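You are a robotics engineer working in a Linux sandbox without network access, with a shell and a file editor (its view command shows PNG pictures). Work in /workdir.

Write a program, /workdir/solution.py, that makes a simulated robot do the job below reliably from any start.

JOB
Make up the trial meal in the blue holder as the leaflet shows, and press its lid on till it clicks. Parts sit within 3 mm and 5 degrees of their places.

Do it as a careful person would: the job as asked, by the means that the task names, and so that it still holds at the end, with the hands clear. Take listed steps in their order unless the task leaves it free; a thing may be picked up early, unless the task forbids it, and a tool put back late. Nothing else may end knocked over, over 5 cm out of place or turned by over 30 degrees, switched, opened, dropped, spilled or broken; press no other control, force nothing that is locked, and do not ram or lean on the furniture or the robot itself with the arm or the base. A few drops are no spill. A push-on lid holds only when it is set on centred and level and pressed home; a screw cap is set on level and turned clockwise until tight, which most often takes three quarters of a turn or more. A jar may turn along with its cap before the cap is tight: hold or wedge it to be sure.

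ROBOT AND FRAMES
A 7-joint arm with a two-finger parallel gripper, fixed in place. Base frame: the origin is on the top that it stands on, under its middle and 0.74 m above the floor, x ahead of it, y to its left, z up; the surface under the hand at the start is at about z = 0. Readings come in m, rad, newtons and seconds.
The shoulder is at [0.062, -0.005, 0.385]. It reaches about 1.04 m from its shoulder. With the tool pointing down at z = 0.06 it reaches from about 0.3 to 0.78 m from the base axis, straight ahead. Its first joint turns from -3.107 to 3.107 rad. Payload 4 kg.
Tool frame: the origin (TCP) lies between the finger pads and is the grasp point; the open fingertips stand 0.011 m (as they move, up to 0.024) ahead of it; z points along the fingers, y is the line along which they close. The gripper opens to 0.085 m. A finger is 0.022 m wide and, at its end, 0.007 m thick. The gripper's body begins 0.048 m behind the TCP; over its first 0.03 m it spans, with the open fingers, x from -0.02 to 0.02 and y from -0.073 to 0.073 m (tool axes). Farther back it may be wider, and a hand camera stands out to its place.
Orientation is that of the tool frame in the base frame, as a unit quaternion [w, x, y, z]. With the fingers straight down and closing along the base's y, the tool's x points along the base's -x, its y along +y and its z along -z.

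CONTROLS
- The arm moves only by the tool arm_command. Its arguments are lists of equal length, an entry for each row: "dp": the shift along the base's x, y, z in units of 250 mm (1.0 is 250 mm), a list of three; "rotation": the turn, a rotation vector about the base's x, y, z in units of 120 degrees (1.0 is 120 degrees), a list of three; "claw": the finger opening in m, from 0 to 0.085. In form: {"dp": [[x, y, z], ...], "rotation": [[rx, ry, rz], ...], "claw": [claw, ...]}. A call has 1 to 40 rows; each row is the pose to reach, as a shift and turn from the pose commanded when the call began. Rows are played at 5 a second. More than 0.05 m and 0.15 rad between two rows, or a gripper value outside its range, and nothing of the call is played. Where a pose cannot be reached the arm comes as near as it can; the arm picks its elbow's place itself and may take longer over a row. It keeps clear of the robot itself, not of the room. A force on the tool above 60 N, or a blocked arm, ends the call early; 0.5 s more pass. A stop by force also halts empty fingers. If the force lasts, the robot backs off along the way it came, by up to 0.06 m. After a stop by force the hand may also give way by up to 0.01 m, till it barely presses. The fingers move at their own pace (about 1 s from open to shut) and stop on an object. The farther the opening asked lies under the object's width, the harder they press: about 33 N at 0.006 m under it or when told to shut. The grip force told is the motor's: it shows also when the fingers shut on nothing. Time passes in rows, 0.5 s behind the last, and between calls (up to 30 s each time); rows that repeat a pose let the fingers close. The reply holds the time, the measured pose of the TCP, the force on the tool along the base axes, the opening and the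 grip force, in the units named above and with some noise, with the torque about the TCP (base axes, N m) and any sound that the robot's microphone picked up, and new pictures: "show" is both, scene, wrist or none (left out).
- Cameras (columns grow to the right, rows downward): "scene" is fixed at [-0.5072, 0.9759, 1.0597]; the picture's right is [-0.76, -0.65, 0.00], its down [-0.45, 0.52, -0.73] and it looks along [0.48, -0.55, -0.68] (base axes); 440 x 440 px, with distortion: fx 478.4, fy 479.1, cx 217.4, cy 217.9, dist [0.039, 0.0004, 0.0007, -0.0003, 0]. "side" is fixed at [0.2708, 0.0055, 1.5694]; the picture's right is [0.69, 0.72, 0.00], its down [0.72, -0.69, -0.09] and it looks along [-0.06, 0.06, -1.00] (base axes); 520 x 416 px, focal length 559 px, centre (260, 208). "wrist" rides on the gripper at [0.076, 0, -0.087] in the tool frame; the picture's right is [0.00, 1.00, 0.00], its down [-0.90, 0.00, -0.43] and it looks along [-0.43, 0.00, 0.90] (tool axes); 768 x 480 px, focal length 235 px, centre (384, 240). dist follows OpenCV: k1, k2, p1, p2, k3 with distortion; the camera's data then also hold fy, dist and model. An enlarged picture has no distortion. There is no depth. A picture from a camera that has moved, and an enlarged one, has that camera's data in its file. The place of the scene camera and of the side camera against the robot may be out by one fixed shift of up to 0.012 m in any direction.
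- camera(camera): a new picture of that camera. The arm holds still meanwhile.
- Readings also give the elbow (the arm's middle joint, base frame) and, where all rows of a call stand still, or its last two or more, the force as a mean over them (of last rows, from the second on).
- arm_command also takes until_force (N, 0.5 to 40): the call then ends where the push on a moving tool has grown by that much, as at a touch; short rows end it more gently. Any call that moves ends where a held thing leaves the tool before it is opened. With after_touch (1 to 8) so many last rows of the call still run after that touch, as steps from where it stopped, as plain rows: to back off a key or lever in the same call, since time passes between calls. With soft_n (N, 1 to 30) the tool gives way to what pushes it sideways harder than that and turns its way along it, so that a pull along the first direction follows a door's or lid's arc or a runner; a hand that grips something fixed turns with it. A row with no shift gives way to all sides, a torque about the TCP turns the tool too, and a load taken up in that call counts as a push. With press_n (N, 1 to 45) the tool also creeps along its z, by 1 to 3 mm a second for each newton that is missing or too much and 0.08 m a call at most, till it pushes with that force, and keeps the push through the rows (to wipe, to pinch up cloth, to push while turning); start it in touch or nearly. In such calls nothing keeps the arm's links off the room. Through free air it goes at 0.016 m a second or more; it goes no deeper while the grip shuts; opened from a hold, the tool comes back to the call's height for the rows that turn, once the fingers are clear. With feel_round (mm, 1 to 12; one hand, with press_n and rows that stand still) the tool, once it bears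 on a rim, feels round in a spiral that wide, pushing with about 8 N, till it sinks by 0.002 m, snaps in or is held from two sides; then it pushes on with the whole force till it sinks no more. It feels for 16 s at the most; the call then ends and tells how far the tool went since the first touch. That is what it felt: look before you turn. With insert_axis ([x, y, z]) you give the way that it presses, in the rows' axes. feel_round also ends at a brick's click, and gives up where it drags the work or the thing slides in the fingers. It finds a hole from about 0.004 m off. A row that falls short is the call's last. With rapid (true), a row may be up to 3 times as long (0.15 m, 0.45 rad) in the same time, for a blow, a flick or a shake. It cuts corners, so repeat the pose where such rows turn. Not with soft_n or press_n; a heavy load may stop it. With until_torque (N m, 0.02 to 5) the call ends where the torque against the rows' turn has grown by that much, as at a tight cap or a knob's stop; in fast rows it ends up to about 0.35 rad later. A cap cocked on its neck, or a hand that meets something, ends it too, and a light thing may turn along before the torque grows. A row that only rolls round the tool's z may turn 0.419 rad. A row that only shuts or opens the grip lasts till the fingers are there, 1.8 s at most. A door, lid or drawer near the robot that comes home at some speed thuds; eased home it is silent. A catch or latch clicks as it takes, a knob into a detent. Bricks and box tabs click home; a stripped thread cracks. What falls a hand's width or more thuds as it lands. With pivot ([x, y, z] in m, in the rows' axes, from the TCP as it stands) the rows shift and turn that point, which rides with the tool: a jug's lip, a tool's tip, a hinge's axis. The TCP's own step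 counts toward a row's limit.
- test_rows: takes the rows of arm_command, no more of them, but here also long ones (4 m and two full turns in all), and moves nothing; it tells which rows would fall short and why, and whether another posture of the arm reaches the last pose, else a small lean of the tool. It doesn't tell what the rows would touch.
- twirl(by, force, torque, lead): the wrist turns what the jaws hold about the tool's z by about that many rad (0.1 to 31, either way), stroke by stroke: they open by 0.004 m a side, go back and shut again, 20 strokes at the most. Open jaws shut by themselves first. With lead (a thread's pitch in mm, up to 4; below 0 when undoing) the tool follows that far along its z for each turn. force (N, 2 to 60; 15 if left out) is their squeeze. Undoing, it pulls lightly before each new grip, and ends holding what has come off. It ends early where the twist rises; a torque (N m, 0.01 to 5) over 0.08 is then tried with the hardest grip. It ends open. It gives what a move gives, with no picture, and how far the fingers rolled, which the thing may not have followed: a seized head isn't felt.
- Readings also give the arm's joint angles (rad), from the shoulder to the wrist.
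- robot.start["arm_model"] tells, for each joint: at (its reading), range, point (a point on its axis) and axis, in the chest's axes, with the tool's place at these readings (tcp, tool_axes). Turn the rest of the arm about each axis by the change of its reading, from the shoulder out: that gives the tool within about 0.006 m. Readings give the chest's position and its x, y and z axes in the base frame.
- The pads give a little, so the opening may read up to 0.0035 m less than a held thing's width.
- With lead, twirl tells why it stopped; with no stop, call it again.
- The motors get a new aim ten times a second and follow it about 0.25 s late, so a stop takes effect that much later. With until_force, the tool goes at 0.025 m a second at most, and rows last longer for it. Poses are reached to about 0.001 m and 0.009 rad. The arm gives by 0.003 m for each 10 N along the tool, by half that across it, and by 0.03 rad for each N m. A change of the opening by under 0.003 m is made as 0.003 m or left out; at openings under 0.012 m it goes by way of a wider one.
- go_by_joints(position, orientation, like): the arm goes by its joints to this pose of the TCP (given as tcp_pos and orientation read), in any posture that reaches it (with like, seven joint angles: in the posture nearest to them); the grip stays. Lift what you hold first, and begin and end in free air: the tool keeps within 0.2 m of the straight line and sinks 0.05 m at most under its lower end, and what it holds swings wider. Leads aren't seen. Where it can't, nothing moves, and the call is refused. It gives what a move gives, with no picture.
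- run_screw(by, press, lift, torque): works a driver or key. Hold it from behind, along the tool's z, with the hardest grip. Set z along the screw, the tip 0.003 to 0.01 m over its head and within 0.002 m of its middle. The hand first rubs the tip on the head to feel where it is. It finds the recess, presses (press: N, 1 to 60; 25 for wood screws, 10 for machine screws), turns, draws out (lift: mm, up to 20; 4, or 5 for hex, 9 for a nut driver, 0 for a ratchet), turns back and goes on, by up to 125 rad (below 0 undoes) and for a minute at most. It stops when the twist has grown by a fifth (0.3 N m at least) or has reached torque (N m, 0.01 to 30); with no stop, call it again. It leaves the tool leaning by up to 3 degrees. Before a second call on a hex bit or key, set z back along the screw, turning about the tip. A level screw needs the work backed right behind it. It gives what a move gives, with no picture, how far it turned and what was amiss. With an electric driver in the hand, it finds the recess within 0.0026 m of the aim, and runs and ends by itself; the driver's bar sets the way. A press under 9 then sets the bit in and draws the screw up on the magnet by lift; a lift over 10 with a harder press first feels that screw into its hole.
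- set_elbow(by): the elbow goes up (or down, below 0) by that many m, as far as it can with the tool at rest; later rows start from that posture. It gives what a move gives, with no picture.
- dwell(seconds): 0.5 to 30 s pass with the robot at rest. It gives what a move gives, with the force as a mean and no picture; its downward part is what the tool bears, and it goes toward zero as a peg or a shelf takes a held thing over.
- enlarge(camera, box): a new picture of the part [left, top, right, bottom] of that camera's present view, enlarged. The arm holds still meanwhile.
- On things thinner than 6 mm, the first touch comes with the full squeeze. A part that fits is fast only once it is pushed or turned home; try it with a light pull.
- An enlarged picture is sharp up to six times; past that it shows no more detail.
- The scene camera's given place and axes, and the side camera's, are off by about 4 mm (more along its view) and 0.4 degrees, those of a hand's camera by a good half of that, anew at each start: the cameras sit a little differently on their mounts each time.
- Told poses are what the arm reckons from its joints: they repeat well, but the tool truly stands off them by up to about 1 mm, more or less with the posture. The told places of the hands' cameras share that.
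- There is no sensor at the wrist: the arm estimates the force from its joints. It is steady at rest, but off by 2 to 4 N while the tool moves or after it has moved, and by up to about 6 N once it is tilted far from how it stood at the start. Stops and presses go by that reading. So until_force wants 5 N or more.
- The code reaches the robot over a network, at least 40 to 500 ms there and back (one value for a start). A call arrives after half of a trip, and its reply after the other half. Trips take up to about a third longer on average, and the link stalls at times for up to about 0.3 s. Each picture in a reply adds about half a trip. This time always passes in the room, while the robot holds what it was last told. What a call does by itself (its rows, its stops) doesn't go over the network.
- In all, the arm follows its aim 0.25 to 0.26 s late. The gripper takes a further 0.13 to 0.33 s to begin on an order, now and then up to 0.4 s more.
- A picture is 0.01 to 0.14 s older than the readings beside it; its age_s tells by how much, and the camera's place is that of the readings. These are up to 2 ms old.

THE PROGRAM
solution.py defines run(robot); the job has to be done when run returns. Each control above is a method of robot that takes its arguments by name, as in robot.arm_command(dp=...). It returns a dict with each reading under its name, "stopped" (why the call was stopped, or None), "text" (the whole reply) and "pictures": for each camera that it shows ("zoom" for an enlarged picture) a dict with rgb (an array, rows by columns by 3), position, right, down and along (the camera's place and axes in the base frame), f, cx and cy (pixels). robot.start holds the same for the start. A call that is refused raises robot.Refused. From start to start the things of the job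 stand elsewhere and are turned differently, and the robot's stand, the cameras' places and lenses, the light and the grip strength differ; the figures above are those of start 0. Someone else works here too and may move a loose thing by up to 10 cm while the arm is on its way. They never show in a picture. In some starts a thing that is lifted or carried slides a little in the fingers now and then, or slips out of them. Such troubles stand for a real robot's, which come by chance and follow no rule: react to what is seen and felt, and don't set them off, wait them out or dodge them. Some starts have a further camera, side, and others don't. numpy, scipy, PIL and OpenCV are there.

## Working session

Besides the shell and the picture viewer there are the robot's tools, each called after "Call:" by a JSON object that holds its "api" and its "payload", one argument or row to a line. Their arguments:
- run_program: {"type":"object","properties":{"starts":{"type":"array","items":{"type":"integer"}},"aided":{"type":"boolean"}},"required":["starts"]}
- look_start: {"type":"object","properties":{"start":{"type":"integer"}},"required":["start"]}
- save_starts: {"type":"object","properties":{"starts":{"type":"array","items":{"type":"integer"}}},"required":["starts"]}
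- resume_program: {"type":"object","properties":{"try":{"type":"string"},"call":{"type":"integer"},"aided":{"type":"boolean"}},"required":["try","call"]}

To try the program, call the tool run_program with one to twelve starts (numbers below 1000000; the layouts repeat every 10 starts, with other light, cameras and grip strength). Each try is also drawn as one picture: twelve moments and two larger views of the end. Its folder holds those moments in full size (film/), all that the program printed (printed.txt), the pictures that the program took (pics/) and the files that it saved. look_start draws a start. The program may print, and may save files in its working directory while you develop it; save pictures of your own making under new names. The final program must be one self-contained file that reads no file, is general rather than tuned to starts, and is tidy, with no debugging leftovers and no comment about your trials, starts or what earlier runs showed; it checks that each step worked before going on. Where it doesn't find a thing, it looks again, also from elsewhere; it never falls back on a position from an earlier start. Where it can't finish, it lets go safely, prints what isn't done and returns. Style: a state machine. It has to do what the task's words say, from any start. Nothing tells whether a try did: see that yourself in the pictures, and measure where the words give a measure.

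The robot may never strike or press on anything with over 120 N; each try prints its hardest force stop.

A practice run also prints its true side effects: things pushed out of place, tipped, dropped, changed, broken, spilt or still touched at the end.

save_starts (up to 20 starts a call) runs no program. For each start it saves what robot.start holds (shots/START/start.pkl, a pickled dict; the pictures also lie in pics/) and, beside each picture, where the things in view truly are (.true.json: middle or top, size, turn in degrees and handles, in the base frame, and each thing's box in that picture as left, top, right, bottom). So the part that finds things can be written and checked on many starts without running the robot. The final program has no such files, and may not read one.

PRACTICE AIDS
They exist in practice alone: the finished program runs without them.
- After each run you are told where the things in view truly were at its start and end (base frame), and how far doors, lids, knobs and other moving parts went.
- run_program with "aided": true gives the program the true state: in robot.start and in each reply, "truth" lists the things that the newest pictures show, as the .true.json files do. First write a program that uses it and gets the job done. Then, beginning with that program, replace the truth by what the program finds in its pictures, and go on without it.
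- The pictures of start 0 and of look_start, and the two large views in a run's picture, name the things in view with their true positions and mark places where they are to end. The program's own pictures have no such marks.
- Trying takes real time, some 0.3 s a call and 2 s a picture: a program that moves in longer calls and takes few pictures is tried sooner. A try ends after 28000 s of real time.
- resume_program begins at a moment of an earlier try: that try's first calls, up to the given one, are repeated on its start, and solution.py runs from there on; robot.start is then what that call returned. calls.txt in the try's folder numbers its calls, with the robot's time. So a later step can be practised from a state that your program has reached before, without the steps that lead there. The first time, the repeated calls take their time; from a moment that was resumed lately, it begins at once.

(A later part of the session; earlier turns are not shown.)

```bash
cd /workdir; cat src/4_find.py src/5_motion.py
```

```text
# ------------------------------------------------------------------------------ finding things

def white_of(views):
    """The camera's colour cast, from the nearly grey surfaces in the views."""
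    rgb = np.concatenate([view.rgb[::6, ::6].reshape(-1, 3) for view in views])
    rgb = rgb[(rgb.min(1) > 50) & (rgb.max(1) < 235) & (rgb.min(1) > 0.7 * rgb.max(1))]
    return np.median(rgb / rgb.mean(1, keepdims=True), axis=0).astype(np.float32)


def find_slab(plan, mask, body):
    """Place of the patch of the mask that is most like the body seen from above, or None."""
    mask = cv2.morphologyEx(mask.astype(np.uint8), cv2.MORPH_OPEN, np.ones((3, 3)))
    count, labels, stats, _ = cv2.connectedComponentsWithStats(mask)
    size, best = 2 * body[:, :2].max(0), (0.07, None)
    for label in range(1, count):
        if stats[label, cv2.CC_STAT_AREA] * plan.cell ** 2 > 0.4 * size.prod():
            cells = plan.points[labels == label][:, :2].astype(np.float32)
            (x, y), (a, b), degrees = cv2.minAreaRect(cells)
            miss = np.abs([max(a, b), min(a, b)] - size).sum()
            if miss < best[0]:
                best = (miss, np.array([x, y, 0, np.radians(degrees + 90 * (b > a))]))
    return best[1]


def fit_flat(views, flat, place, reaches, usable=None):
    """Refine x, y and yaw of a level thing; returns its place and how well it fits."""
    def place_at(values):
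        return np.array([values[0], values[1], place[2], values[2] * 10])

    values, fit = fit_body(views, lambda trial: put(flat.body, place_at(trial)),
                           [place[0], place[1], place[3] / 10],
                           [(flat.signal, reach) for reach in reaches], flat.rough, usable=usable)
    return place_at(values), fit


def find_fingertips(view):
    """The pixel at which the slit between the shut fingers meets their front edge."""
    picture = cv2.GaussianBlur(np.log(view.rgb + 20.0), (0, 0), 1.5)
    x, y = view.pixels(view.tcp + view.tool_axes @ FINGERTIPS).astype(int)
    pad = int(0.04 * view.focal)
    slit = np.median(picture[y + 2 * pad:y + 3 * pad, x - 2 * pad:x + 2 * pad].sum(2), axis=0)
    x += ndimage.gaussian_filter1d(slit, pad / 8, order=2, mode="nearest").argmax() - 2 * pad
    steps = np.abs(np.diff(picture[y - 2 * pad:y + 2 * pad, x - pad:x + pad], axis=0)).sum(2)
    return np.array([x + 0.5, y + np.percentile(steps, 25, axis=1).argmax() - 2 * pad + 1])


def fit_holder(views, fingers, place):
    """The holder's place and how well it fits; sets the camera's error of mounting with it."""
    camera, seen = fingers.camera, find_fingertips(fingers)

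    def shape(values):
        camera.error = values[3:] * [1, 1, 1, 2, 2, 2]
        return put(HOLDER, [values[0], values[1], 0, values[2] * 10])

    def prior(values):
        tips = fingers.pixels(fingers.tcp + fingers.tool_axes @ FINGERTIPS)
        return np.r_[values[3:] / 0.0025, 3 * (tips - seen)]

    values, fit = fit_body(views, shape, np.r_[place[:2], place[3] / 10, np.zeros(6)],
                           [("blue", reach) for reach in (0.018, 0.008, 0.003, 0.002)], prior=prior)
    return np.array([values[0], values[1], 0, values[2] * 10]), fit


def leaflet_face(place, margin=0.0):
    """Corners of the leaflet's board, whose place is the middle of its lower edge."""
    slope = np.array([0, np.sin(LEAFLET_LEAN), np.cos(LEAFLET_LEAN)])
    side = np.array([LEAFLET_WIDTH / 2 + margin, 0, 0])
    return put([i * side + k * slope for i in (-1, 1)
                for k in (-margin, LEAFLET_LENGTH + margin)], place)


def find_leaflet(views, holder):
    """Place of the leaning board behind the holder, from its print seen in stereo, or None."""
    plan = Plan(views, np.r_[put((0, 0.33, 0.13), holder), holder[3]], (0.45, 0.3), 0.0012)
    sift, marks = cv2.SIFT_create(), []
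    for view, layer in zip(views, plan.layers("line")):
        keys, looks = sift.detectAndCompute(np.nan_to_num(np.exp(layer) / 3.2).astype(np.uint8), None)
        if len(keys) > 1:
            columns, rows = np.round([key.pt for key in keys]).astype(int).T
            marks.append((view.eye, plan.points[rows, columns] - view.eye, looks))
    cloud = [np.empty((0, 3))]
    for (eye_a, rays_a, looks_a), (eye_b, rays_b, looks_b) in itertools.combinations(marks, 2):
        pairs = [(m.queryIdx, m.trainIdx) for m, n in cv2.BFMatcher().knnMatch(looks_a, looks_b, 2)
                 if m.distance < 0.85 * n.distance]
        if pairs:
            a, b = rays_a[np.array(pairs)[:, 0]], rays_b[np.array(pairs)[:, 1]]
            normal = np.cross(a, b)
            square = (normal ** 2).sum(1) + 1e-12
            met = eye_a + a * ((np.cross(eye_b - eye_a, b) * normal).sum(1) / square)[:, None]
            gap = np.abs(normal @ (eye_b - eye_a)) / np.sqrt(square)
            cloud.append(met[(gap < 0.004) & (met[:, 2] > 0.02) & (met[:, 2] < 0.28)])
    cloud, support, place = np.concatenate(cloud), 11, None
    for yaw in holder[3] + np.radians(np.arange(-45, 46)):
        u, v, z = (cloud @ turn(yaw)).T
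        v = v - z * np.tan(LEAFLET_LEAN)
        counts = np.diff(np.searchsorted(np.sort(v), v[:, None] + [-0.005, 0.005]))[:, 0]
        if counts.max(initial=0) > support:
            on_board = np.abs(v - v[counts.argmax()]) < 0.005
            support = on_board.sum()
            middle = np.percentile(u[on_board], [6, 94]).mean()
            place = np.r_[turn(yaw) @ [middle, np.median(v[on_board]), 0], yaw]
    if place is None:
        return None
    # The board's side edges lie where its white falls off to the table on both sides.
    offsets = np.arange(-0.12, 0.12, 0.002)
    heights = np.linspace(0.01, 0.12, 12)[:, None] * [0, np.tan(LEAFLET_LEAN), 1]

    def strip(u):
        points = put(heights + (offsets + u)[:, None, None] * [1, 0, 0], place)
        return np.array([view.sample("light", points) for view in views])

    steps = [median(np.moveaxis(strip(side * (LEAFLET_WIDTH / 2 - 0.004))
                                - strip(side * (LEAFLET_WIDTH / 2 + 0.004)), 1, -1
                                ).reshape(-1, len(offsets))) for side in (-1, 1)]
    match = ndimage.gaussian_filter1d(np.nan_to_num(steps).clip(-0.2, 0.2).sum(0), 1)
    return np.r_[put((offsets[match.argmax()], 0, 0), place), place[3]]


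def tray_way_round(views, place):
    """The tray's place with its yaw turned so that the dividers lie where they show."""
    def edges(yaw):
        total = 0.0
        for (u0, u1), (v0, v1) in DIVIDERS[1:]:
            lengthwise = u1 - u0 > v1 - v0
            along = np.linspace(-0.035, 0.035, 30)[:, None, None] * [lengthwise, not lengthwise, 0]
            across = np.linspace(-0.004, 0.004, 17)[:, None] * [not lengthwise, lengthwise, 0]
            points = put(along + across + [(u0 + u1) / 2, (v0 + v1) / 2, DIVIDER_TOP - 0.001],
                         np.r_[place[:3], yaw])
            for view in views:
                total += np.nansum(np.abs(median(np.diff(view.sample("line", points)))))
        return total

    return np.r_[place[:3], max(place[3], wrap(place[3] + np.pi), key=edges)]


def plain_table(plan):
    return (plan.map("tint") < 0.15) & (plan.map("dark") < 0.8)


def find_lid(plan):
    """Place of the faint rectangle of the lid's rim on the plain parts of a plan, or None."""
    layers, plain = plan.layers("line"), plain_table(plan)
    half, best = (LID[:, :2].max(0) - 0.001) / plan.cell, (0.0, None)
    slopes = [np.gradient(layers, axis=axis) for axis in (2, 1)]
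    tensor = np.dstack([np.nan_to_num(median(a * b / (slopes[0] ** 2 + slopes[1] ** 2 + 2e-4)))
                        for a, b in itertools.combinations_with_replacement(slopes, 2)])
    tensor = cv2.GaussianBlur(tensor, (0, 0), 0.002 / plan.cell)
    side = int(np.hypot(*plain.shape))
    stack = np.dstack([tensor[..., 0] - tensor[..., 2], 2 * tensor[..., 1], plain]).astype(np.float32)
    for yaw in np.radians(np.arange(0, 180, 2.0)):
        back = np.c_[turn(yaw)[:2, :2], plan.half / plan.cell - turn(yaw)[:2, :2].sum(1) * side / 2]
        turned = cv2.warpAffine(stack, back, (side, side), flags=cv2.WARP_INVERSE_MAP + 1)
        crosswise = turned[..., 0] * np.float32(np.cos(2 * yaw)) + turned[..., 1] * np.float32(np.sin(2 * yaw))
        length, width = (1.9 * half).astype(int)
        ends, sides = cv2.blur(crosswise, (1, width)), cv2.blur(-crosswise, (length, 1))
        four = [np.roll(ends, round(k * half[0]), 1) for k in (-1, 1)] \
            + [np.roll(sides, round(k * half[1]), 0) for k in (-1, 1)]
        score = np.prod(np.clip(four, 0.003, None), axis=0) ** 0.25
        score *= cv2.blur(turned[..., 2], (length, width)) > 0.8
        row, column = np.unravel_index(score.argmax(), score.shape)
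        if score.max() > best[0]:
            centre = (back @ [column, row, 1]) * plan.cell - plan.half
            best = (score.max(), np.r_[put(np.r_[centre, 0], plan.place)[:2], 0, plan.place[3] + yaw])
    return best[1]


def find_mats(plan):
    """The strongly coloured boards that parts lie on, as obstacles."""
    coloured = (plan.map("tint") > 0.25) & ~(plan.map("blue") > 0.06)
    coloured = cv2.morphologyEx(coloured.astype(np.uint8), cv2.MORPH_CLOSE, np.ones((3, 3)))
    wider_than_food = np.ones((round(0.04 / plan.cell),) * 2)
    count, labels, stats, _ = cv2.connectedComponentsWithStats(
        cv2.morphologyEx(coloured, cv2.MORPH_OPEN, wider_than_food))
    mats = []
    for label in range(1, count):
        (x, y), (a, b), degrees = cv2.minAreaRect(plan.points[labels == label][:, :2].astype(np.float32))
        if 0.09 < min(a, b) and max(a, b) < 0.32:
            mats.append(Solid((x, y, 0), (a / 2, b / 2, MAT_TOP + 0.001),
                              turn(np.radians(degrees)), 0.003))
    return mats


def peaks_of(plan, scores, least):
    """Pieces at the peaks of each food's map of scores, the plainest first."""
    peaks, pieces = [], []
    for food, score in scores.items():
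        score = cv2.GaussianBlur(np.nan_to_num(score), (0, 0), 0.002 / plan.cell)
        highest = ndimage.maximum_filter(score, round(food.radius / plan.cell))
        peaks += [Piece(food, plan.points[row, column] * [1, 1, 0], score[row, column])
                  for row, column in np.argwhere((score == highest) & (score > least))]
    for peak in sorted(peaks, key=lambda peak: -peak.score):
        if all(apart(peak.foot, other.foot) > 0.7 * (peak.food.radius + other.food.radius)
               for other in pieces):
            pieces.append(peak)
            if peak.food is MEATBALL and redness(plan.views, peak.foot + UP * plan.place[2]) > 0.345:
                peak.food = GRAVY
    return pieces


def redness(views, point):
    """How strong the colour round a point is; gravy's is stronger than meat's."""
    ring = rings((0.004, 0), (0.008, 0), (0.011, 0), count=12) + point
    r, g, b = np.concatenate([np.exp(view.sample("colour", ring)) - 20 for view in views]).T
    return np.nanpercentile(np.r_[(r - b) / (r + g + b + 1), 0], 90)


def find_pieces(plan, close):
    """The portions of food that lie on the table.  From afar, rice shows only as a pale spot."""
    scores = {food: plan.spots(plan.map(food.signal), food.radius)
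              for food in (MEATBALL, PEAS) + (RICE,) * close}
    pieces = peaks_of(plan, scores, 0.03)
    if not close:
        pale = peaks_of(plan, {RICE: plan.spots(plan.map("cream"), 0.9 * RICE.radius)}, 0.015)
        pieces += [hint for hint in pale if all(apart(hint.foot, p.foot) > 0.03 for p in pieces)]
    return pieces


def find_contents(views, tray):
    """The portions of food that lie in the tray, close as they may be to one another."""
    plan = Plan(views, raised(tray, 0.022), np.add(TRAY_INSIDE, 0.012), 0.001)
    dark, red = plan.map("dark"), plan.map("red") > 0.06
    green = ndimage.binary_fill_holes((plan.map("green") > 0.02) & (dark < 0.81))
    pale = (dark < np.where(plan.map("grain") > 0.03, 0.7, 0.42)) & ~red & ~green
    scores = {}
    for food, mask in ((MEATBALL, red), (PEAS, green), (RICE, pale)):
        disc = cv2.getStructuringElement(cv2.MORPH_ELLIPSE, (round(2 * food.radius / plan.cell) | 1,) * 2)
        scores[food] = cv2.filter2D(mask * 1.0, -1, disc / disc.sum(), borderType=cv2.BORDER_CONSTANT)
    return [piece for piece in peaks_of(plan, scores, 0.65)
            if (np.abs(local(piece.foot, tray)[:2]) < TRAY_INSIDE).all()]


def recognise(pieces, known):
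    """The pieces, with what is known of those that lay in the same places before."""
    for piece, old in itertools.product(pieces, known):
        if apart(old.foot, piece.foot) < 0.012 and old.food.signal == piece.food.signal:
            piece.food, piece.sure, piece.failures = old.food, old.sure, old.failures
    return pieces


def shows(view, piece):
    """Whether the colour or the grain of a piece shows where it should lie."""
    food = piece.food
    points = rings((0.35 * food.radius, 0), (0.7 * food.radius, 0), count=16)
    values = view.sample(food.signal, points + piece.foot + UP * 0.7 * food.height)
    return (values > 0.06).mean() > 0.3


def body_of(food, foot, tilt=(0, 0)):
    middle = UP * food.height / 2
    return Rotation.from_rotvec([*tilt, 0]).apply(food.body - middle) + middle + foot


def stages_for(food):
    return [(food.signal, 0.009), (food.signal, 0.004), ("colour", 0.002)]


def fit_piece(views, food, foot, level=None, stages=None):
    """An upright portion fitted to its silhouettes, on a level or, with none given, at any height."""
    fixed = [] if level is None else [level]
    values, fit = fit_body(views, lambda free: food.body + np.r_[free, fixed],
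                           foot[:3 - len(fixed)], stages or stages_for(food))
    return Piece(food, np.r_[values, fixed], fit)


def fit_tilted(views, food, foot):
    """The best fit of a portion that lies askew, as on the edge of a mat."""
    pieces = []
    for tilt in rings((0.4, 0), count=6)[:, :2] / 50:
        values, fit = fit_body(views, lambda free: body_of(food, free[:3], free[3:] * 50),
                               np.r_[foot, tilt], stages_for(food),
                               prior=lambda free: (free[3:] - tilt) / 0.004)
        pieces.append(Piece(food, values[:3], fit, tuple(values[3:] * 50)))
    return max(pieces, key=lambda piece: piece.score)


def red_food(views, foot):
    """Whether a red portion has the shape and colour of a meatball or of a gravy pellet."""
    ball, pellet = fit_piece(views, MEATBALL, foot), fit_tilted(views, GRAVY, foot)
    brown = 3 * (0.36 - redness(views, ball.middle))
    return MEATBALL if ball.score + brown > pellet.score - 0.06 else GRAVY

# ------------------------------------------------------------------------------------- motion

SHOULDER = np.array([0.06, 0.0, 0.385])
UPPER_ARM, FOREARM, HAND_LENGTH = 0.4208, 0.3143, 0.3095
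OPEN = 0.085
STAND = corners((0.11, 0.17, 0.07), (0.11, 0.17, 0.10)) + [0.01, 0.04, 0]
ROBOT = [Solid((0.01, 0.04, 0.085), (0.11, 0.17, 0.021), radius=0.006),     # plate of the stand
         Solid((0.01, 0.0, 0.0), (0, 0, 0.07), radius=0.115),               # its pedestal
         Solid((0.06, 0.0, 0.2), (0, 0, 0.25), radius=0.07),                # the arm's foot
         Solid((-0.045, 0.175, 0.5), (0, 0, 0.4), radius=0.045)]            # the mast


class Trouble(Exception):
    """A step did not go as it should."""


def tip(width):
    """How far the fingertips stand ahead of the TCP at this opening."""
    return np.sqrt(0.05715 ** 2 - (width / 2 - 0.006) ** 2) - 0.03315


def hand_balls(width):
    """Balls (x, y, z, radius) in tool axes that stand for the hand at this opening."""
    pad, end = width / 2, tip(width)
    finger = [(x, pad + y, end - z, 0.0) for x in np.linspace(-0.011, 0.011, 7)
              for y, z in ((0, 0), (0.0065, 0), (0.0132, 0.010), (0.0132, 0.020))]
    side = finger + [(0, pad + 0.008, end - 0.028, 0.012), (0, pad + 0.020, end - 0.046, 0.016),
                     (0, pad / 2 + 0.036, -0.052, 0.020), (0, 0.050, -0.076, 0.022),
                     (0, 0.018, -0.068, 0.022), (0.045, 0.022, -0.157, 0.038)]
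    middle = [(0, 0, -0.112, 0.042), (-0.030, 0, -0.102, 0.030), (0.082, 0, -0.092, 0.021),
              (0.066, 0, -0.120, 0.028), (0, 0, -0.17, 0.05), (0, 0, -0.23, 0.05),
              (0, 0, -0.30, 0.058)]
    return np.array(side + [(x, -y, z, r) for x, y, z, r in side] + middle)


def hand_axes(poses):
    """The tool's axes, as columns, at these poses."""
    heading, lean = np.asarray(poses)[..., 3], np.asarray(poses)[..., 4]
    ch, sh, cl, sl = np.cos(heading), np.sin(heading), np.cos(lean), np.sin(lean)
    rows = ((ch * cl, sh, -ch * sl), (sh * cl, -ch, -sh * sl), (-sl, 0 * sl, -cl))
    return np.stack([np.stack(row, -1) for row in rows], -2)


def polar(poses):
    """Poses as bearing and distance from the arm's axis, height, roll against the bearing, lean."""
    x, y, z, heading, lean = np.moveaxis(np.asarray(poses), -1, 0)
    bearing = np.arctan2(y, x - SHOULDER[0])
    return np.stack([bearing, np.hypot(y, x - SHOULDER[0]), z, wrap(heading - bearing), lean], -1)


def unpolar(states):
    bearing, distance, z, roll, lean = np.moveaxis(np.asarray(states), -1, 0)
    return np.stack([SHOULDER[0] + distance * np.cos(bearing), distance * np.sin(bearing), z,
                     bearing + roll, lean], -1)


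def poses_with(tool_point, targets, headings, leans):
    """All poses, for the given headings and leans, that bring a tool point to a target."""
    targets = np.reshape(targets, (-1, 3))
    which, heading, lean = (a.ravel() for a in np.meshgrid(range(len(targets)), headings, leans))
    poses = np.c_[targets[which], heading, lean]
    poses[:, :3] -= hand_axes(poses) @ tool_point
    return poses


def posture(poses):
    """Joint angles for these poses with the elbow upright (rough, where the hand leans aside)."""
    fingers = hand_axes(poses)[..., 2]
    x, y, z = np.moveaxis(poses[..., :3] - HAND_LENGTH * fingers - SHOULDER, -1, 0)
    bearing, span = np.arctan2(y, x), np.sqrt(x * x + y * y + z * z)
    elbow = np.arccos(((span ** 2 - UPPER_ARM ** 2 - FOREARM ** 2)
                       / (2 * UPPER_ARM * FOREARM)).clip(-1, 1))
    shoulder = np.arccos(z / span) - np.arctan2(FOREARM * np.sin(elbow),
                                                UPPER_ARM + FOREARM * np.cos(elbow))
    outward = fingers[..., 0] * np.cos(bearing) + fingers[..., 1] * np.sin(bearing)
    wrist = np.pi / 2 + np.arctan2(-fingers[..., 2], outward) - shoulder - elbow
    zero = 0 * bearing
    return np.stack([bearing, shoulder, zero, elbow, zero, wrist, wrap(poses[..., 3] - bearing)], -1)


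def reachable(poses, spare=0.0):
    """Whether the arm gets to these poses, with so many radians to spare at its joints."""
    _, _, _, elbow, _, wrist, roll = np.moveaxis(posture(poses), -1, 0)
    return ((elbow > 0.22 + 2 * spare) & (elbow < 2.51 - spare) & (np.abs(wrist) < 2.0 - spare)
            & (np.maximum(np.abs(roll), np.abs(polar(poses)[..., 3])) < 2.8 - spare))


def liftable(poses, by):
    """Whether the arm gets to these poses, and straight up from them by so much."""
    return reachable(poses, 0.015) & reachable(raised(poses, by), 0.015)


def clearance(poses, balls, solids):
    """Least distance of the balls, riding with the tool, from the table and the solids."""
    points = poses[..., None, :3] + balls[:, :3] @ np.swapaxes(hand_axes(poses), -1, -2)
    gaps = points[..., 2] - balls[:, 3]
    lowest = gaps.reshape(-1, len(balls)).min(0, initial=np.inf)
    for solid in solids:
        low = lowest < solid.top + 0.02
        gaps[..., low] = np.minimum(gaps[..., low],
                                    solid.distance(points[..., low, :]) - balls[low, 3])
    return gaps.min(-1)


def rows_through(stations, step=0.036):
    """Poses a row apart along polar stations, with a gentle start and stop."""
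    stations = np.array(stations)
    legs = np.diff(stations, axis=0)
    sweep = legs[:, 0] * np.maximum(stations[1:, 1], stations[:-1, 1])
    shifts = np.linalg.norm([sweep, legs[:, 1], legs[:, 2]], axis=0) / step
    turns = np.maximum(np.hypot(legs[:, 0] + legs[:, 3], legs[:, 4]), np.abs(legs[:, 0])) / 0.125
    marks = np.r_[0, np.cumsum(np.maximum(shifts, turns) + 1e-6)]
    count = np.arange(1, np.ceil(marks[-1]) + 3)
    pace = np.minimum(np.minimum(count, count[::-1]) / 3 + 0.1, 1).cumsum()
    return unpolar(np.array([np.interp(pace / pace[-1] * marks[-1], marks, column)
                             for column in stations.T]).T)


def route(start, goal, balls, solids):
    """Rows of the shortest way found from start to goal that keeps the balls off the solids."""
    a, b = polar(start), polar(goal)
    needed = min(0.004, clearance(np.array([start, goal]), balls, solids).min() - 0.001)
    ways = [[a, b]] + [[a, a + swing, b + swing, b]
                       for swing in np.outer([-0.25, -0.12, 0.12, 0.25], np.eye(5)[0])]
    for distance, rise in itertools.product((None, 0.3, 0.38, 0.48), (0, 0.05, 0.12, 0.22, 0.32)):
        def via(state, roll=None):
            return np.array([state[0], distance or state[1], max(state[2], min(a[2], b[2]) + rise),
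                             state[3] if roll is None else roll, state[4]])

        ways += [[a, via(a), b], [a, via(b), b], [a, via((a + b) / 2), b], [a, via(a), via(b), b],
                 [a, via(a, b[3]), b], [a, via(b, a[3]), b], [a, via(a), via(b, a[3]), via(b), b],
                 [a, via(a), via(a, b[3]), via(b), b]]
    for way in sorted(ways, key=lambda way: len(rows_through(way, 0.02))
                      + 60 * max(state[2] for state in way) + len(way)):
        rows = rows_through(way, 0.015)
        if (reachable(rows) | ~reachable(start)).all() \
                and clearance(rows, balls, solids).min() >= needed:
            return rows_through(way)
    return None


class Arm:
    """Plays poses as rows, and keeps track of the pose that is commanded."""

    def __init__(self, robot):
        self.robot, self.claw, self.reading = robot, OPEN, robot.start
        self.clicked = False    # whether the latest rows were heard to make something click
        self.take_measured()

    def take_measured(self):
        self.at, self.axes = self.tcp, rotation_of(self.reading)

    @property
    def tcp(self):
        return np.array(self.reading["tcp_pos"])

    @property
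    def pose(self):
        heading = np.arctan2(self.axes[0, 1], -self.axes[1, 1])
        return np.r_[self.at, heading, np.arcsin(-self.axes[2, 0])]

    @property
    def measured(self):
        return np.r_[self.tcp, self.pose[3:]]

    @property
    def opening(self):
        return self.reading["gripper_width"]

    @property
    def holds(self):
        return self.reading["grip_force"] > 1.0 and self.opening > 0.002

    def play(self, poses, **options):
        """Play the poses; returns why the robot stopped early, or None."""
        poses, self.clicked = np.array(poses), False
        while len(poses):
            axes = hand_axes(poses[:40])
            turns = Rotation.from_matrix(axes @ self.axes.T).as_rotvec()
            count = np.r_[np.linalg.norm(turns, axis=1) > 2.8, True].argmax()
            self.reading = self.robot.arm_command(
                dp=((poses[:count, :3] - self.at) / 0.25).tolist(),
                rotation=(turns[:count] / np.radians(120)).tolist(),
                claw=[float(self.claw)] * count, **options)
            self.at, self.axes, poses = poses[count - 1, :3], axes[count - 1], poses[count:]
            self.clicked |= any(sound in str(self.reading.get("heard")) for sound in ("snap", "click"))
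            if self.reading["stopped"] or "out of reach" in self.reading["text"]:
                self.take_measured()
                return self.reading["stopped"] or "out of reach"
        return None

    def follow(self, rows, exact=False):
        """Play rows through free air, and make sure that the hand has got to the last."""
        goal = rows[-1]
        for _ in range(3):
            stopped = self.play(list(rows) + [goal])
            if stopped:
                raise Trouble(stopped)
            turned = Rotation.from_matrix(rotation_of(self.reading) @ self.axes.T).magnitude()
            miss = max(np.linalg.norm(self.tcp - self.at), turned / 15)
            if miss < (0.0006 if exact else 0.002):
                return
            self.play([goal])
            self.take_measured()
            rows = self.line(goal)
        if miss > 0.003:
            raise Trouble("the hand does not get to its pose")

    def line(self, goal, step=0.02):
        return rows_through([polar(self.pose), polar(goal)], step)

    def rise(self, by):
        self.follow(self.line(raised(self.pose, by)))

    def touch(self, goal, force=6.0, step=0.005):
        """Go to the goal slowly; returns whether the hand met something on the way."""
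        start = self.pose
        count = int(np.linalg.norm(goal[:3] - start[:3]) / step) + 1
        change = np.r_[goal[:3] - start[:3], wrap(goal[3:] - start[3:])]
        stopped = self.play([start + change * k / count for k in range(1, count + 1)],
                            until_force=force)
        if stopped and "left the tool" in stopped:
            raise Trouble(stopped)
        return bool(stopped)

    def grip(self, width):
        """Drive the fingers to this opening; returns the one at which they come to rest."""
        self.claw = width
        for _ in range(3):
            stopped = self.play([self.pose] * 3)
            if not stopped and (self.holds or abs(self.opening - width) < 0.002):
                break
        return self.opening

    def straighten(self):
        """Bring the elbow back upright, with the hand where it is."""
        pose = self.pose
        quaternion = np.roll(Rotation.from_matrix(hand_axes(pose)).as_quat(), 1)
        try:
            self.reading = self.robot.go_by_joints(position=pose[:3].tolist(),
                                                   orientation=quaternion.tolist(),
                                                   like=posture(pose).tolist())
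        except self.robot.Refused:
            return
        self.take_measured()
```

```bash
cd /workdir; cat src/6_plan.py
```

```text
# -------------------------------------------------------------------------------------- plans

HEADINGS = np.radians(np.arange(0, 360, 15))
LEANS = np.radians([0, 4, 8, 12, 16, 20, 25, -6, -12, -18, -24])
FEW_LEANS = np.radians([0, 12, -12, 25, -24])
STEEP_LEANS = np.radians([32, -32, 40, -40, 48, -48])       # for what is out of reach otherwise
DROPS = np.r_[np.arange(0.0005, 0.016, 0.001), np.arange(0.017, 0.04, 0.003)]
LET_GO = 0.0035     # how much wider than a piece the fingers open to let it go
PUSH_COST = 11.0    # what speaks against putting a piece down beside its slot and pushing it there
# Ways to push, as opening, tool point, heading against the push, and lean: with the pad of one
# open finger, or with the edge of the shut fingers.
PUSHERS = ([(width, (0, side * width / 2, tip(width)), -side * np.pi / 2, lean)
            for lean in FEW_LEANS for width in (OPEN, 0.070) for side in (1, -1)]
           + [(0.0, (side * 0.011, 0, tip(0.0)), (side < 0) * np.pi, lean)
              for lean in FEW_LEANS for side in (1, -1) if side * lean <= 0])
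# How far beside and above a ball's middle the shut fingertips are when they touch it.
BALL_TOUCHES = ((0.0196, 0.007), (0.0174, 0.010), (0.0154, 0.0115), (0.0135, 0.0122))
DOUBTFUL = 0.027    # a piece that scored less may not be there


@dataclass
class Load:
    """What the hand holds."""
    body: np.ndarray    # its points in its own axes
    foot: np.ndarray    # the origin of these, in tool axes
    yaw: float = 0.0    # against the hand's heading
    lean: float = 0.0   # of the hand, at which it is level

    @classmethod
    def taken(cls, body, place, pose):
        return cls(body, (place[:3] - pose[:3]) @ hand_axes(pose), place[3] - pose[3], pose[4])

    def slid(self, by):
        return replace(self, foot=self.foot + [by, 0, 0])

    def points(self):
        """Its points in tool axes."""
        return self.body @ turn(self.yaw).T @ hand_axes([0, 0, 0, 0, self.lean]) + self.foot

    def balls(self):
        points = self.points()
        if len(points) < 16:
            points = np.concatenate([a + np.outer([0, 0.25, 0.5, 0.75], b - a)
                                     for a, b in zip(points, np.roll(points, 1, 0))])
        return np.pad(points[::len(points) // 49 + 1], ((0, 0), (0, 1)))

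    def pose_for(self, place):
        """The hand's pose at which it stands level at this place."""
        return poses_with(self.foot, place[:3], [place[3] - self.yaw], [self.lean])[0]


def camera_pixels(poses, points):
    """Where the points show in the hand camera's whole picture at these poses."""
    ahead = ((points - poses[..., None, :3]) @ hand_axes(poses) - CAMERA_AT) @ CAMERA_AXES.T
    return CAMERA_SIZE / 2 + CAMERA_FOCAL * ahead[..., :2] / ahead[..., 2:].clip(1e-3)


def strain(poses):
    """What speaks against poses for the arm's sake."""
    return 0.6 * np.abs(polar(poses)[..., 3]) + 2 * ~reachable(poses, 0.1)


@dataclass
class Scene:
    """What is known of the table, and the poses that can be chosen on it."""
    holder: np.ndarray = None
    leaflet: np.ndarray = None
    tray: np.ndarray = None
    lid: np.ndarray = None
    table: Plan = None
    mats: list = field(default_factory=list)
    loose: list = field(default_factory=list)       # pieces on the table
    inside: list = field(default_factory=list)      # pieces in the seated tray

    def solids(self, but=None):
        solids = ROBOT + self.mats + [piece.solid() for piece in self.loose + self.inside
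                                      if piece is not but and piece.score > DOUBTFUL]
        for place, solids_of in ((self.holder, holder_solids), (self.leaflet, leaflet_solids),
                                 (self.tray, tray_solids), (self.lid, lid_solids)):
            if place is not None and place is not but:
                solids = solids + solids_of(place)
        return solids

    def near(self, point, but=None):
        return [solid for solid in self.solids(but)
                if solid.distance(point + np.outer([0, 0.15], UP)).min() < 0.15]

    def blinds(self):
        """What hides parts of the table from above."""
        foot = rings((0.07, 0.1), (0.07, 0.3), count=8) + SHOULDER * [1, 1, 0]
        return [STAND, foot, leaflet_face(self.leaflet, 0.006)]

    def in_holder(self, piece):
        return (np.abs(local(piece.foot, self.holder)[:2]) < HOLDER[:, :2].max(0) - 0.005).all()

    def filling(self, food):
        """Each slot of a food, with the piece in the tray that belongs there or None."""
        frame = np.r_[(self.tray[:3] + raised(self.holder, HOLDER_FLOOR)[:3]) / 2, self.tray[3]]
        slots = put(np.c_[food.slots, [TRAY_FLOOR] * len(food.slots)], frame)
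        pieces = [piece for piece in self.inside if piece.food is food]
        costs = [apart(slots, piece.foot).clip(0, 0.005) + 1e-5 * np.arange(len(slots))
                 for piece in pieces]
        owners = {k: pieces[i] for i, k in zip(*linear_sum_assignment(np.reshape(costs, (-1, len(slots)))))}
        return [(slot, owners.get(k)) for k, slot in enumerate(slots)]

    def has_room(self, piece, feet, overlap):
        """Whether a piece would be clear of all else on these feet, but for so much overlap."""
        girth = rings((piece.food.radius - overlap, piece.food.height / 2), count=16)
        points = np.reshape(feet, (-1, 1, 3)) + girth
        return all(solid.distance(points).min() > 0 for solid in self.near(piece.foot, piece))

    def lies_flat(self, piece):
        """Whether a piece in the tray stands on its floor, and not on another or on a divider."""
        return piece.score > 0.45 and self.has_room(piece, piece.foot, 0.006)

    def free_spot(self, radius, but=None):
        """A bare place on the table, in easy reach, for a thing of this radius."""
        plan = self.table
        room = cv2.distanceTransform(plain_table(plan).astype(np.uint8), cv2.DIST_L2, 5) * plan.cell
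        spots = plan.points[::4, ::4][room[::4, ::4] > radius + 0.005] * [1, 1, 0]
        spots = spots[(np.abs(apart(spots, SHOULDER) - 0.43) < 0.15) & (apart(spots, self.holder) > 0.13)]
        if len(spots) == 0:
            raise Trouble("there is no free spot on the table")
        gaps = np.min([solid.distance(spots + UP * 0.008) for solid in self.solids(but)], axis=0)
        return spots[(apart(spots, self.holder) - 20 * gaps.clip(None, radius + 0.035)).argmin()]

    def viewpoints(self, points, eye, now, balls):
        """Poses that have the points in the camera's sight, those with it nearest to eye first."""
        shifts = np.r_[[0 * UP], rings((0.03, 0), (0.07, 0), (0.13, 0), count=8)]
        eyes = eye + shifts + np.multiply.outer([0, 0.04, 0.09, 0.16], UP)[:, None]
        poses = poses_with(CAMERA_AT, eyes, HEADINGS[::2], LEANS)
        poses = poses[reachable(poses, 0.08)]
        pixels = camera_pixels(poses, points)
        poses = poses[((pixels > 6) & (pixels < (CAMERA_SIZE[0] - 6, FINGER_ROW))).all((1, 2))]
        eyes = poses[:, :3] + hand_axes(poses) @ CAMERA_AT
        rolls = polar(poses)[:, 3]
        cost = (30 * np.linalg.norm((eyes - eye) * [1, 1, 0.5], axis=1) + np.abs(poses[:, 4])
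                + 0.4 * np.abs(rolls) + 0.3 * np.abs(rolls - polar(now)[3])
                + 2 * (0.25 - posture(poses)[:, 1]).clip(0))
        solids, screens = self.solids(), ROBOT + leaflet_solids(self.leaflet)[:1]
        for k in np.argsort(cost)[:400]:
            sight = np.linspace(points.mean(0), eyes[k], 12)[2:]
            if min(screen.distance(sight).min() for screen in screens) > 0.012 \
                    and clearance(poses[k], balls, solids) > 0.015:
                yield poses[k]

    def release(self, piece, load, spot, drops=DROPS):
        """The best pose at which to let a piece go over a spot, and what speaks against it."""
        feet = spot + np.outer(drops - load.body[:, 2].min(), UP)
        poses = poses_with(load.foot, feet, self.holder[3] + HEADINGS, [load.lean])
        poses = poses[liftable(poses, 0.04)]
        if len(poses) == 0:
            return None, np.inf
        room = clearance(poses, hand_balls(2 * piece.food.radius + LET_GO), self.near(spot, piece))
        cost = (piece.food.bounce * (poses[:, 2] - poses[:, 2].min()) + strain(poses)
                + 300 * (0.003 - room).clip(0) + np.where(room > 0, 0, np.inf))
        return poses[cost.argmin()], cost.min()

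    def push(self, piece, slot):
        """How to push a piece to its slot: poses to begin, end and leave at, opening; or None."""
        food, gap = piece.food, slot - piece.foot
        solids, best, least = self.near(piece.foot, piece), None, 600 * apart(slot, piece.foot) + 2
        for swerve in np.radians([0, 3, -3, 7, -7, 13, -13, 22, -22, 33, -33]):
            bearing = np.arctan2(gap[1], gap[0]) + swerve
            ahead, aside = turn(bearing).T[:2]
            way, miss = np.linspace(0, gap @ ahead, 6)[:, None] * ahead, 1000 * abs(gap @ aside)
            if miss > least or not self.has_room(piece, piece.foot + way[1:], 0.004):
                continue
            way[0] = -0.002 * ahead
            pads = np.array([piece.foot - food.radius * ahead + shift * aside + UP * (food.height - bite)
                             for shift in (0, 0.003, -0.003) for bite in food.bites])
            for width, point, heading, lean in PUSHERS:
                paths = poses_with(point, pads, [bearing + heading], [lean])
                paths = paths[:, None] + np.pad(way, ((0, 0), (0, 2)))
                if miss + abs(lean) > least or not liftable(paths, 0.045).all():
                    continue
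                room = clearance(paths, hand_balls(width), solids).min(1)
                cost = (miss + abs(lean) + 0.1 * strain(paths).max(1) + 0.05 * np.arange(len(pads))
                        + 100 * (0.002 - room).clip(0) + np.where(room > 0, 0, np.inf))
                if cost.min() < least:
                    first, last = paths[cost.argmin(), [0, -1]]
                    best, least = (first, last, last - np.r_[0.0015 * ahead, 0, 0], width), cost.min()
        return best

    def touch_up(self, piece, slot):
        """The same for the tips of the shut fingers, which need no room beside the piece.

        A flat top is dragged along under them; a ball is pushed high on its side.
        """
        gap = (slot - piece.foot) * [1, 1, 0]
        bearing, start = np.arctan2(gap[1], gap[0]), 0 * gap
        if piece.food is MEATBALL:
            start = -0.0017 * turn(bearing)[:, 0]
            headings = bearing + np.radians([0, 15, -15, 30, -30])
            poses = [poses_with((0, side * beside, tip(0.0) + above), piece.middle,
                                headings + side * np.pi / 2, LEANS)
                     for side in (1, -1) for beside, above in BALL_TOUCHES]
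        else:
            poses = [poses_with((FINGERTIPS[0] * np.sign(lean), 0, tip(0.0) - 0.0013),
                                piece.foot + UP * piece.food.height, HEADINGS, [lean])
                     for lean in LEANS]
        paths = np.concatenate(poses)[:, None] + np.pad([start, gap], ((0, 0), (0, 2)))
        paths = paths[liftable(paths, 0.045).all(1)]
        if len(paths) == 0 or not self.has_room(piece, np.linspace(piece.foot, slot, 5)[1:], 0.005):
            return None
        room = clearance(paths, hand_balls(0.0), self.near(piece.foot, piece)).min(1)
        cost = (3 * np.abs(paths[:, 0, 4]) + np.abs(np.cos(paths[:, 0, 3] - bearing)) * start.any()
                + 0.2 * strain(paths).max(1) + 100 * paths[:, 0, 2] * start.any()
                + 300 * (0.002 - room).clip(0))
        first, last = paths[cost.argmin()]
        return (first, last, last, 0.0) if room[cost.argmin()] > -0.0015 else None

    def shove(self, piece, slot):
        """The better of the two ways to shift a piece to its slot, or None."""
        if piece.food is not MEATBALL and apart(piece.foot, slot) < 0.008:
            return self.touch_up(piece, slot) or self.push(piece, slot)
        return self.push(piece, slot) or self.touch_up(piece, slot)

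    def landing(self, piece, slot):
        """Where to let a piece go: over its slot, or beside it if it can be pushed from there."""
        food = piece.food
        scene = replace(self, inside=[other for other in self.inside if other is not piece])
        grasps = poses_with((0, 0, tip(2 * food.radius)), UP * (food.height - food.bites[-1]), [0], FEW_LEANS)

        def against(spot, drops):
            return min(scene.release(piece, Load.taken(food.body, np.zeros(4), grasp), spot, drops)[1]
                       + 4 * abs(grasp[4]) for grasp in grasps)

        best, least = slot, against(slot, DROPS)
        for offset, quarter in itertools.product(np.arange(0.008, 0.027, 0.003), range(4)):
            spot = put((offset, 0, 0), np.r_[slot, self.tray[3] + quarter * np.pi / 2])
            if PUSH_COST < least and scene.has_room(Piece(food, spot), spot, 0.0025):
                cost = PUSH_COST + 100 * offset + against(spot, DROPS[:4])
                if cost < least and scene.push(Piece(food, spot), slot):
                    best, least = spot, cost
        return best

    def grasp(self, piece, spot, now, leans):
        """The best way to take a piece that is to be let go over the spot: pose and opening."""
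        food, width, best, least = piece.food, 2 * piece.food.radius, None, np.inf
        solids, headings = self.near(piece.foot, piece), self.holder[3] + HEADINGS
        if np.any(piece.tilt):      # the pads must come to its round side
            headings = np.arctan2(*piece.tilt[::-1]) + np.add.outer([-1.57, 1.57], [-0.2, 0, 0.2]).ravel()
        for lean, bite in itertools.product(leans, food.bites):
            own = 4 * abs(lean) + 400 * (food.bites[0] - bite)
            tips = piece.foot + UP * (food.height - bite)
            grasps = poses_with((0, 0, tip(width)), tips, headings, [lean])
            grasps = grasps[liftable(grasps, 0.06)]
            if len(grasps) == 0 or own > least:
                continue
            own += self.release(piece, Load.taken(food.body, np.r_[piece.foot, 0], grasps[0]), spot)[1]
            above = clearance(raised(grasps, 0.055), hand_balls(width + 0.016), solids)
            for play in (0.016, 0.007):
                room = clearance(grasps, np.r_[hand_balls(width), hand_balls(width + play)], solids)
                room = np.minimum(room, above)
                cost = (min(own, 200) + 2 * (play < 0.01) + 200 * (0.005 - room).clip(0) + strain(grasps)
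                        + 0.3 * np.abs(polar(grasps)[:, 3] - polar(now)[3]) + np.where(room > 0, 0, np.inf))
                if cost.min() < least:
                    best, least = (grasps[cost.argmin()], width + play), cost.min()
        return best

    def grasp_flat(self, flat, place, goals):
        """The best pose at which to take the tray or the lid, for one of the goals, or None."""
        solids, balls = self.solids(place), hand_balls(flat.width + 0.02)
        best, least = None, np.inf
        for (*point, heading), lean, goal in itertools.product(flat.grips, LEANS, goals):
            grasp = poses_with((0, 0, tip(flat.width)), put(point, place),
                               [place[3] + heading], [lean])[0]
            poses = np.array([grasp, Load.taken(flat.body, place, grasp).pose_for(goal)])
            cost = 2 * strain(poses).sum() + 4 * abs(lean)
            if cost < least and liftable(poses, 0.06).all() \
                    and clearance(np.r_[poses, raised(poses, 0.055)], balls, solids).min() > 0:
                best, least = grasp, cost
        return best
```

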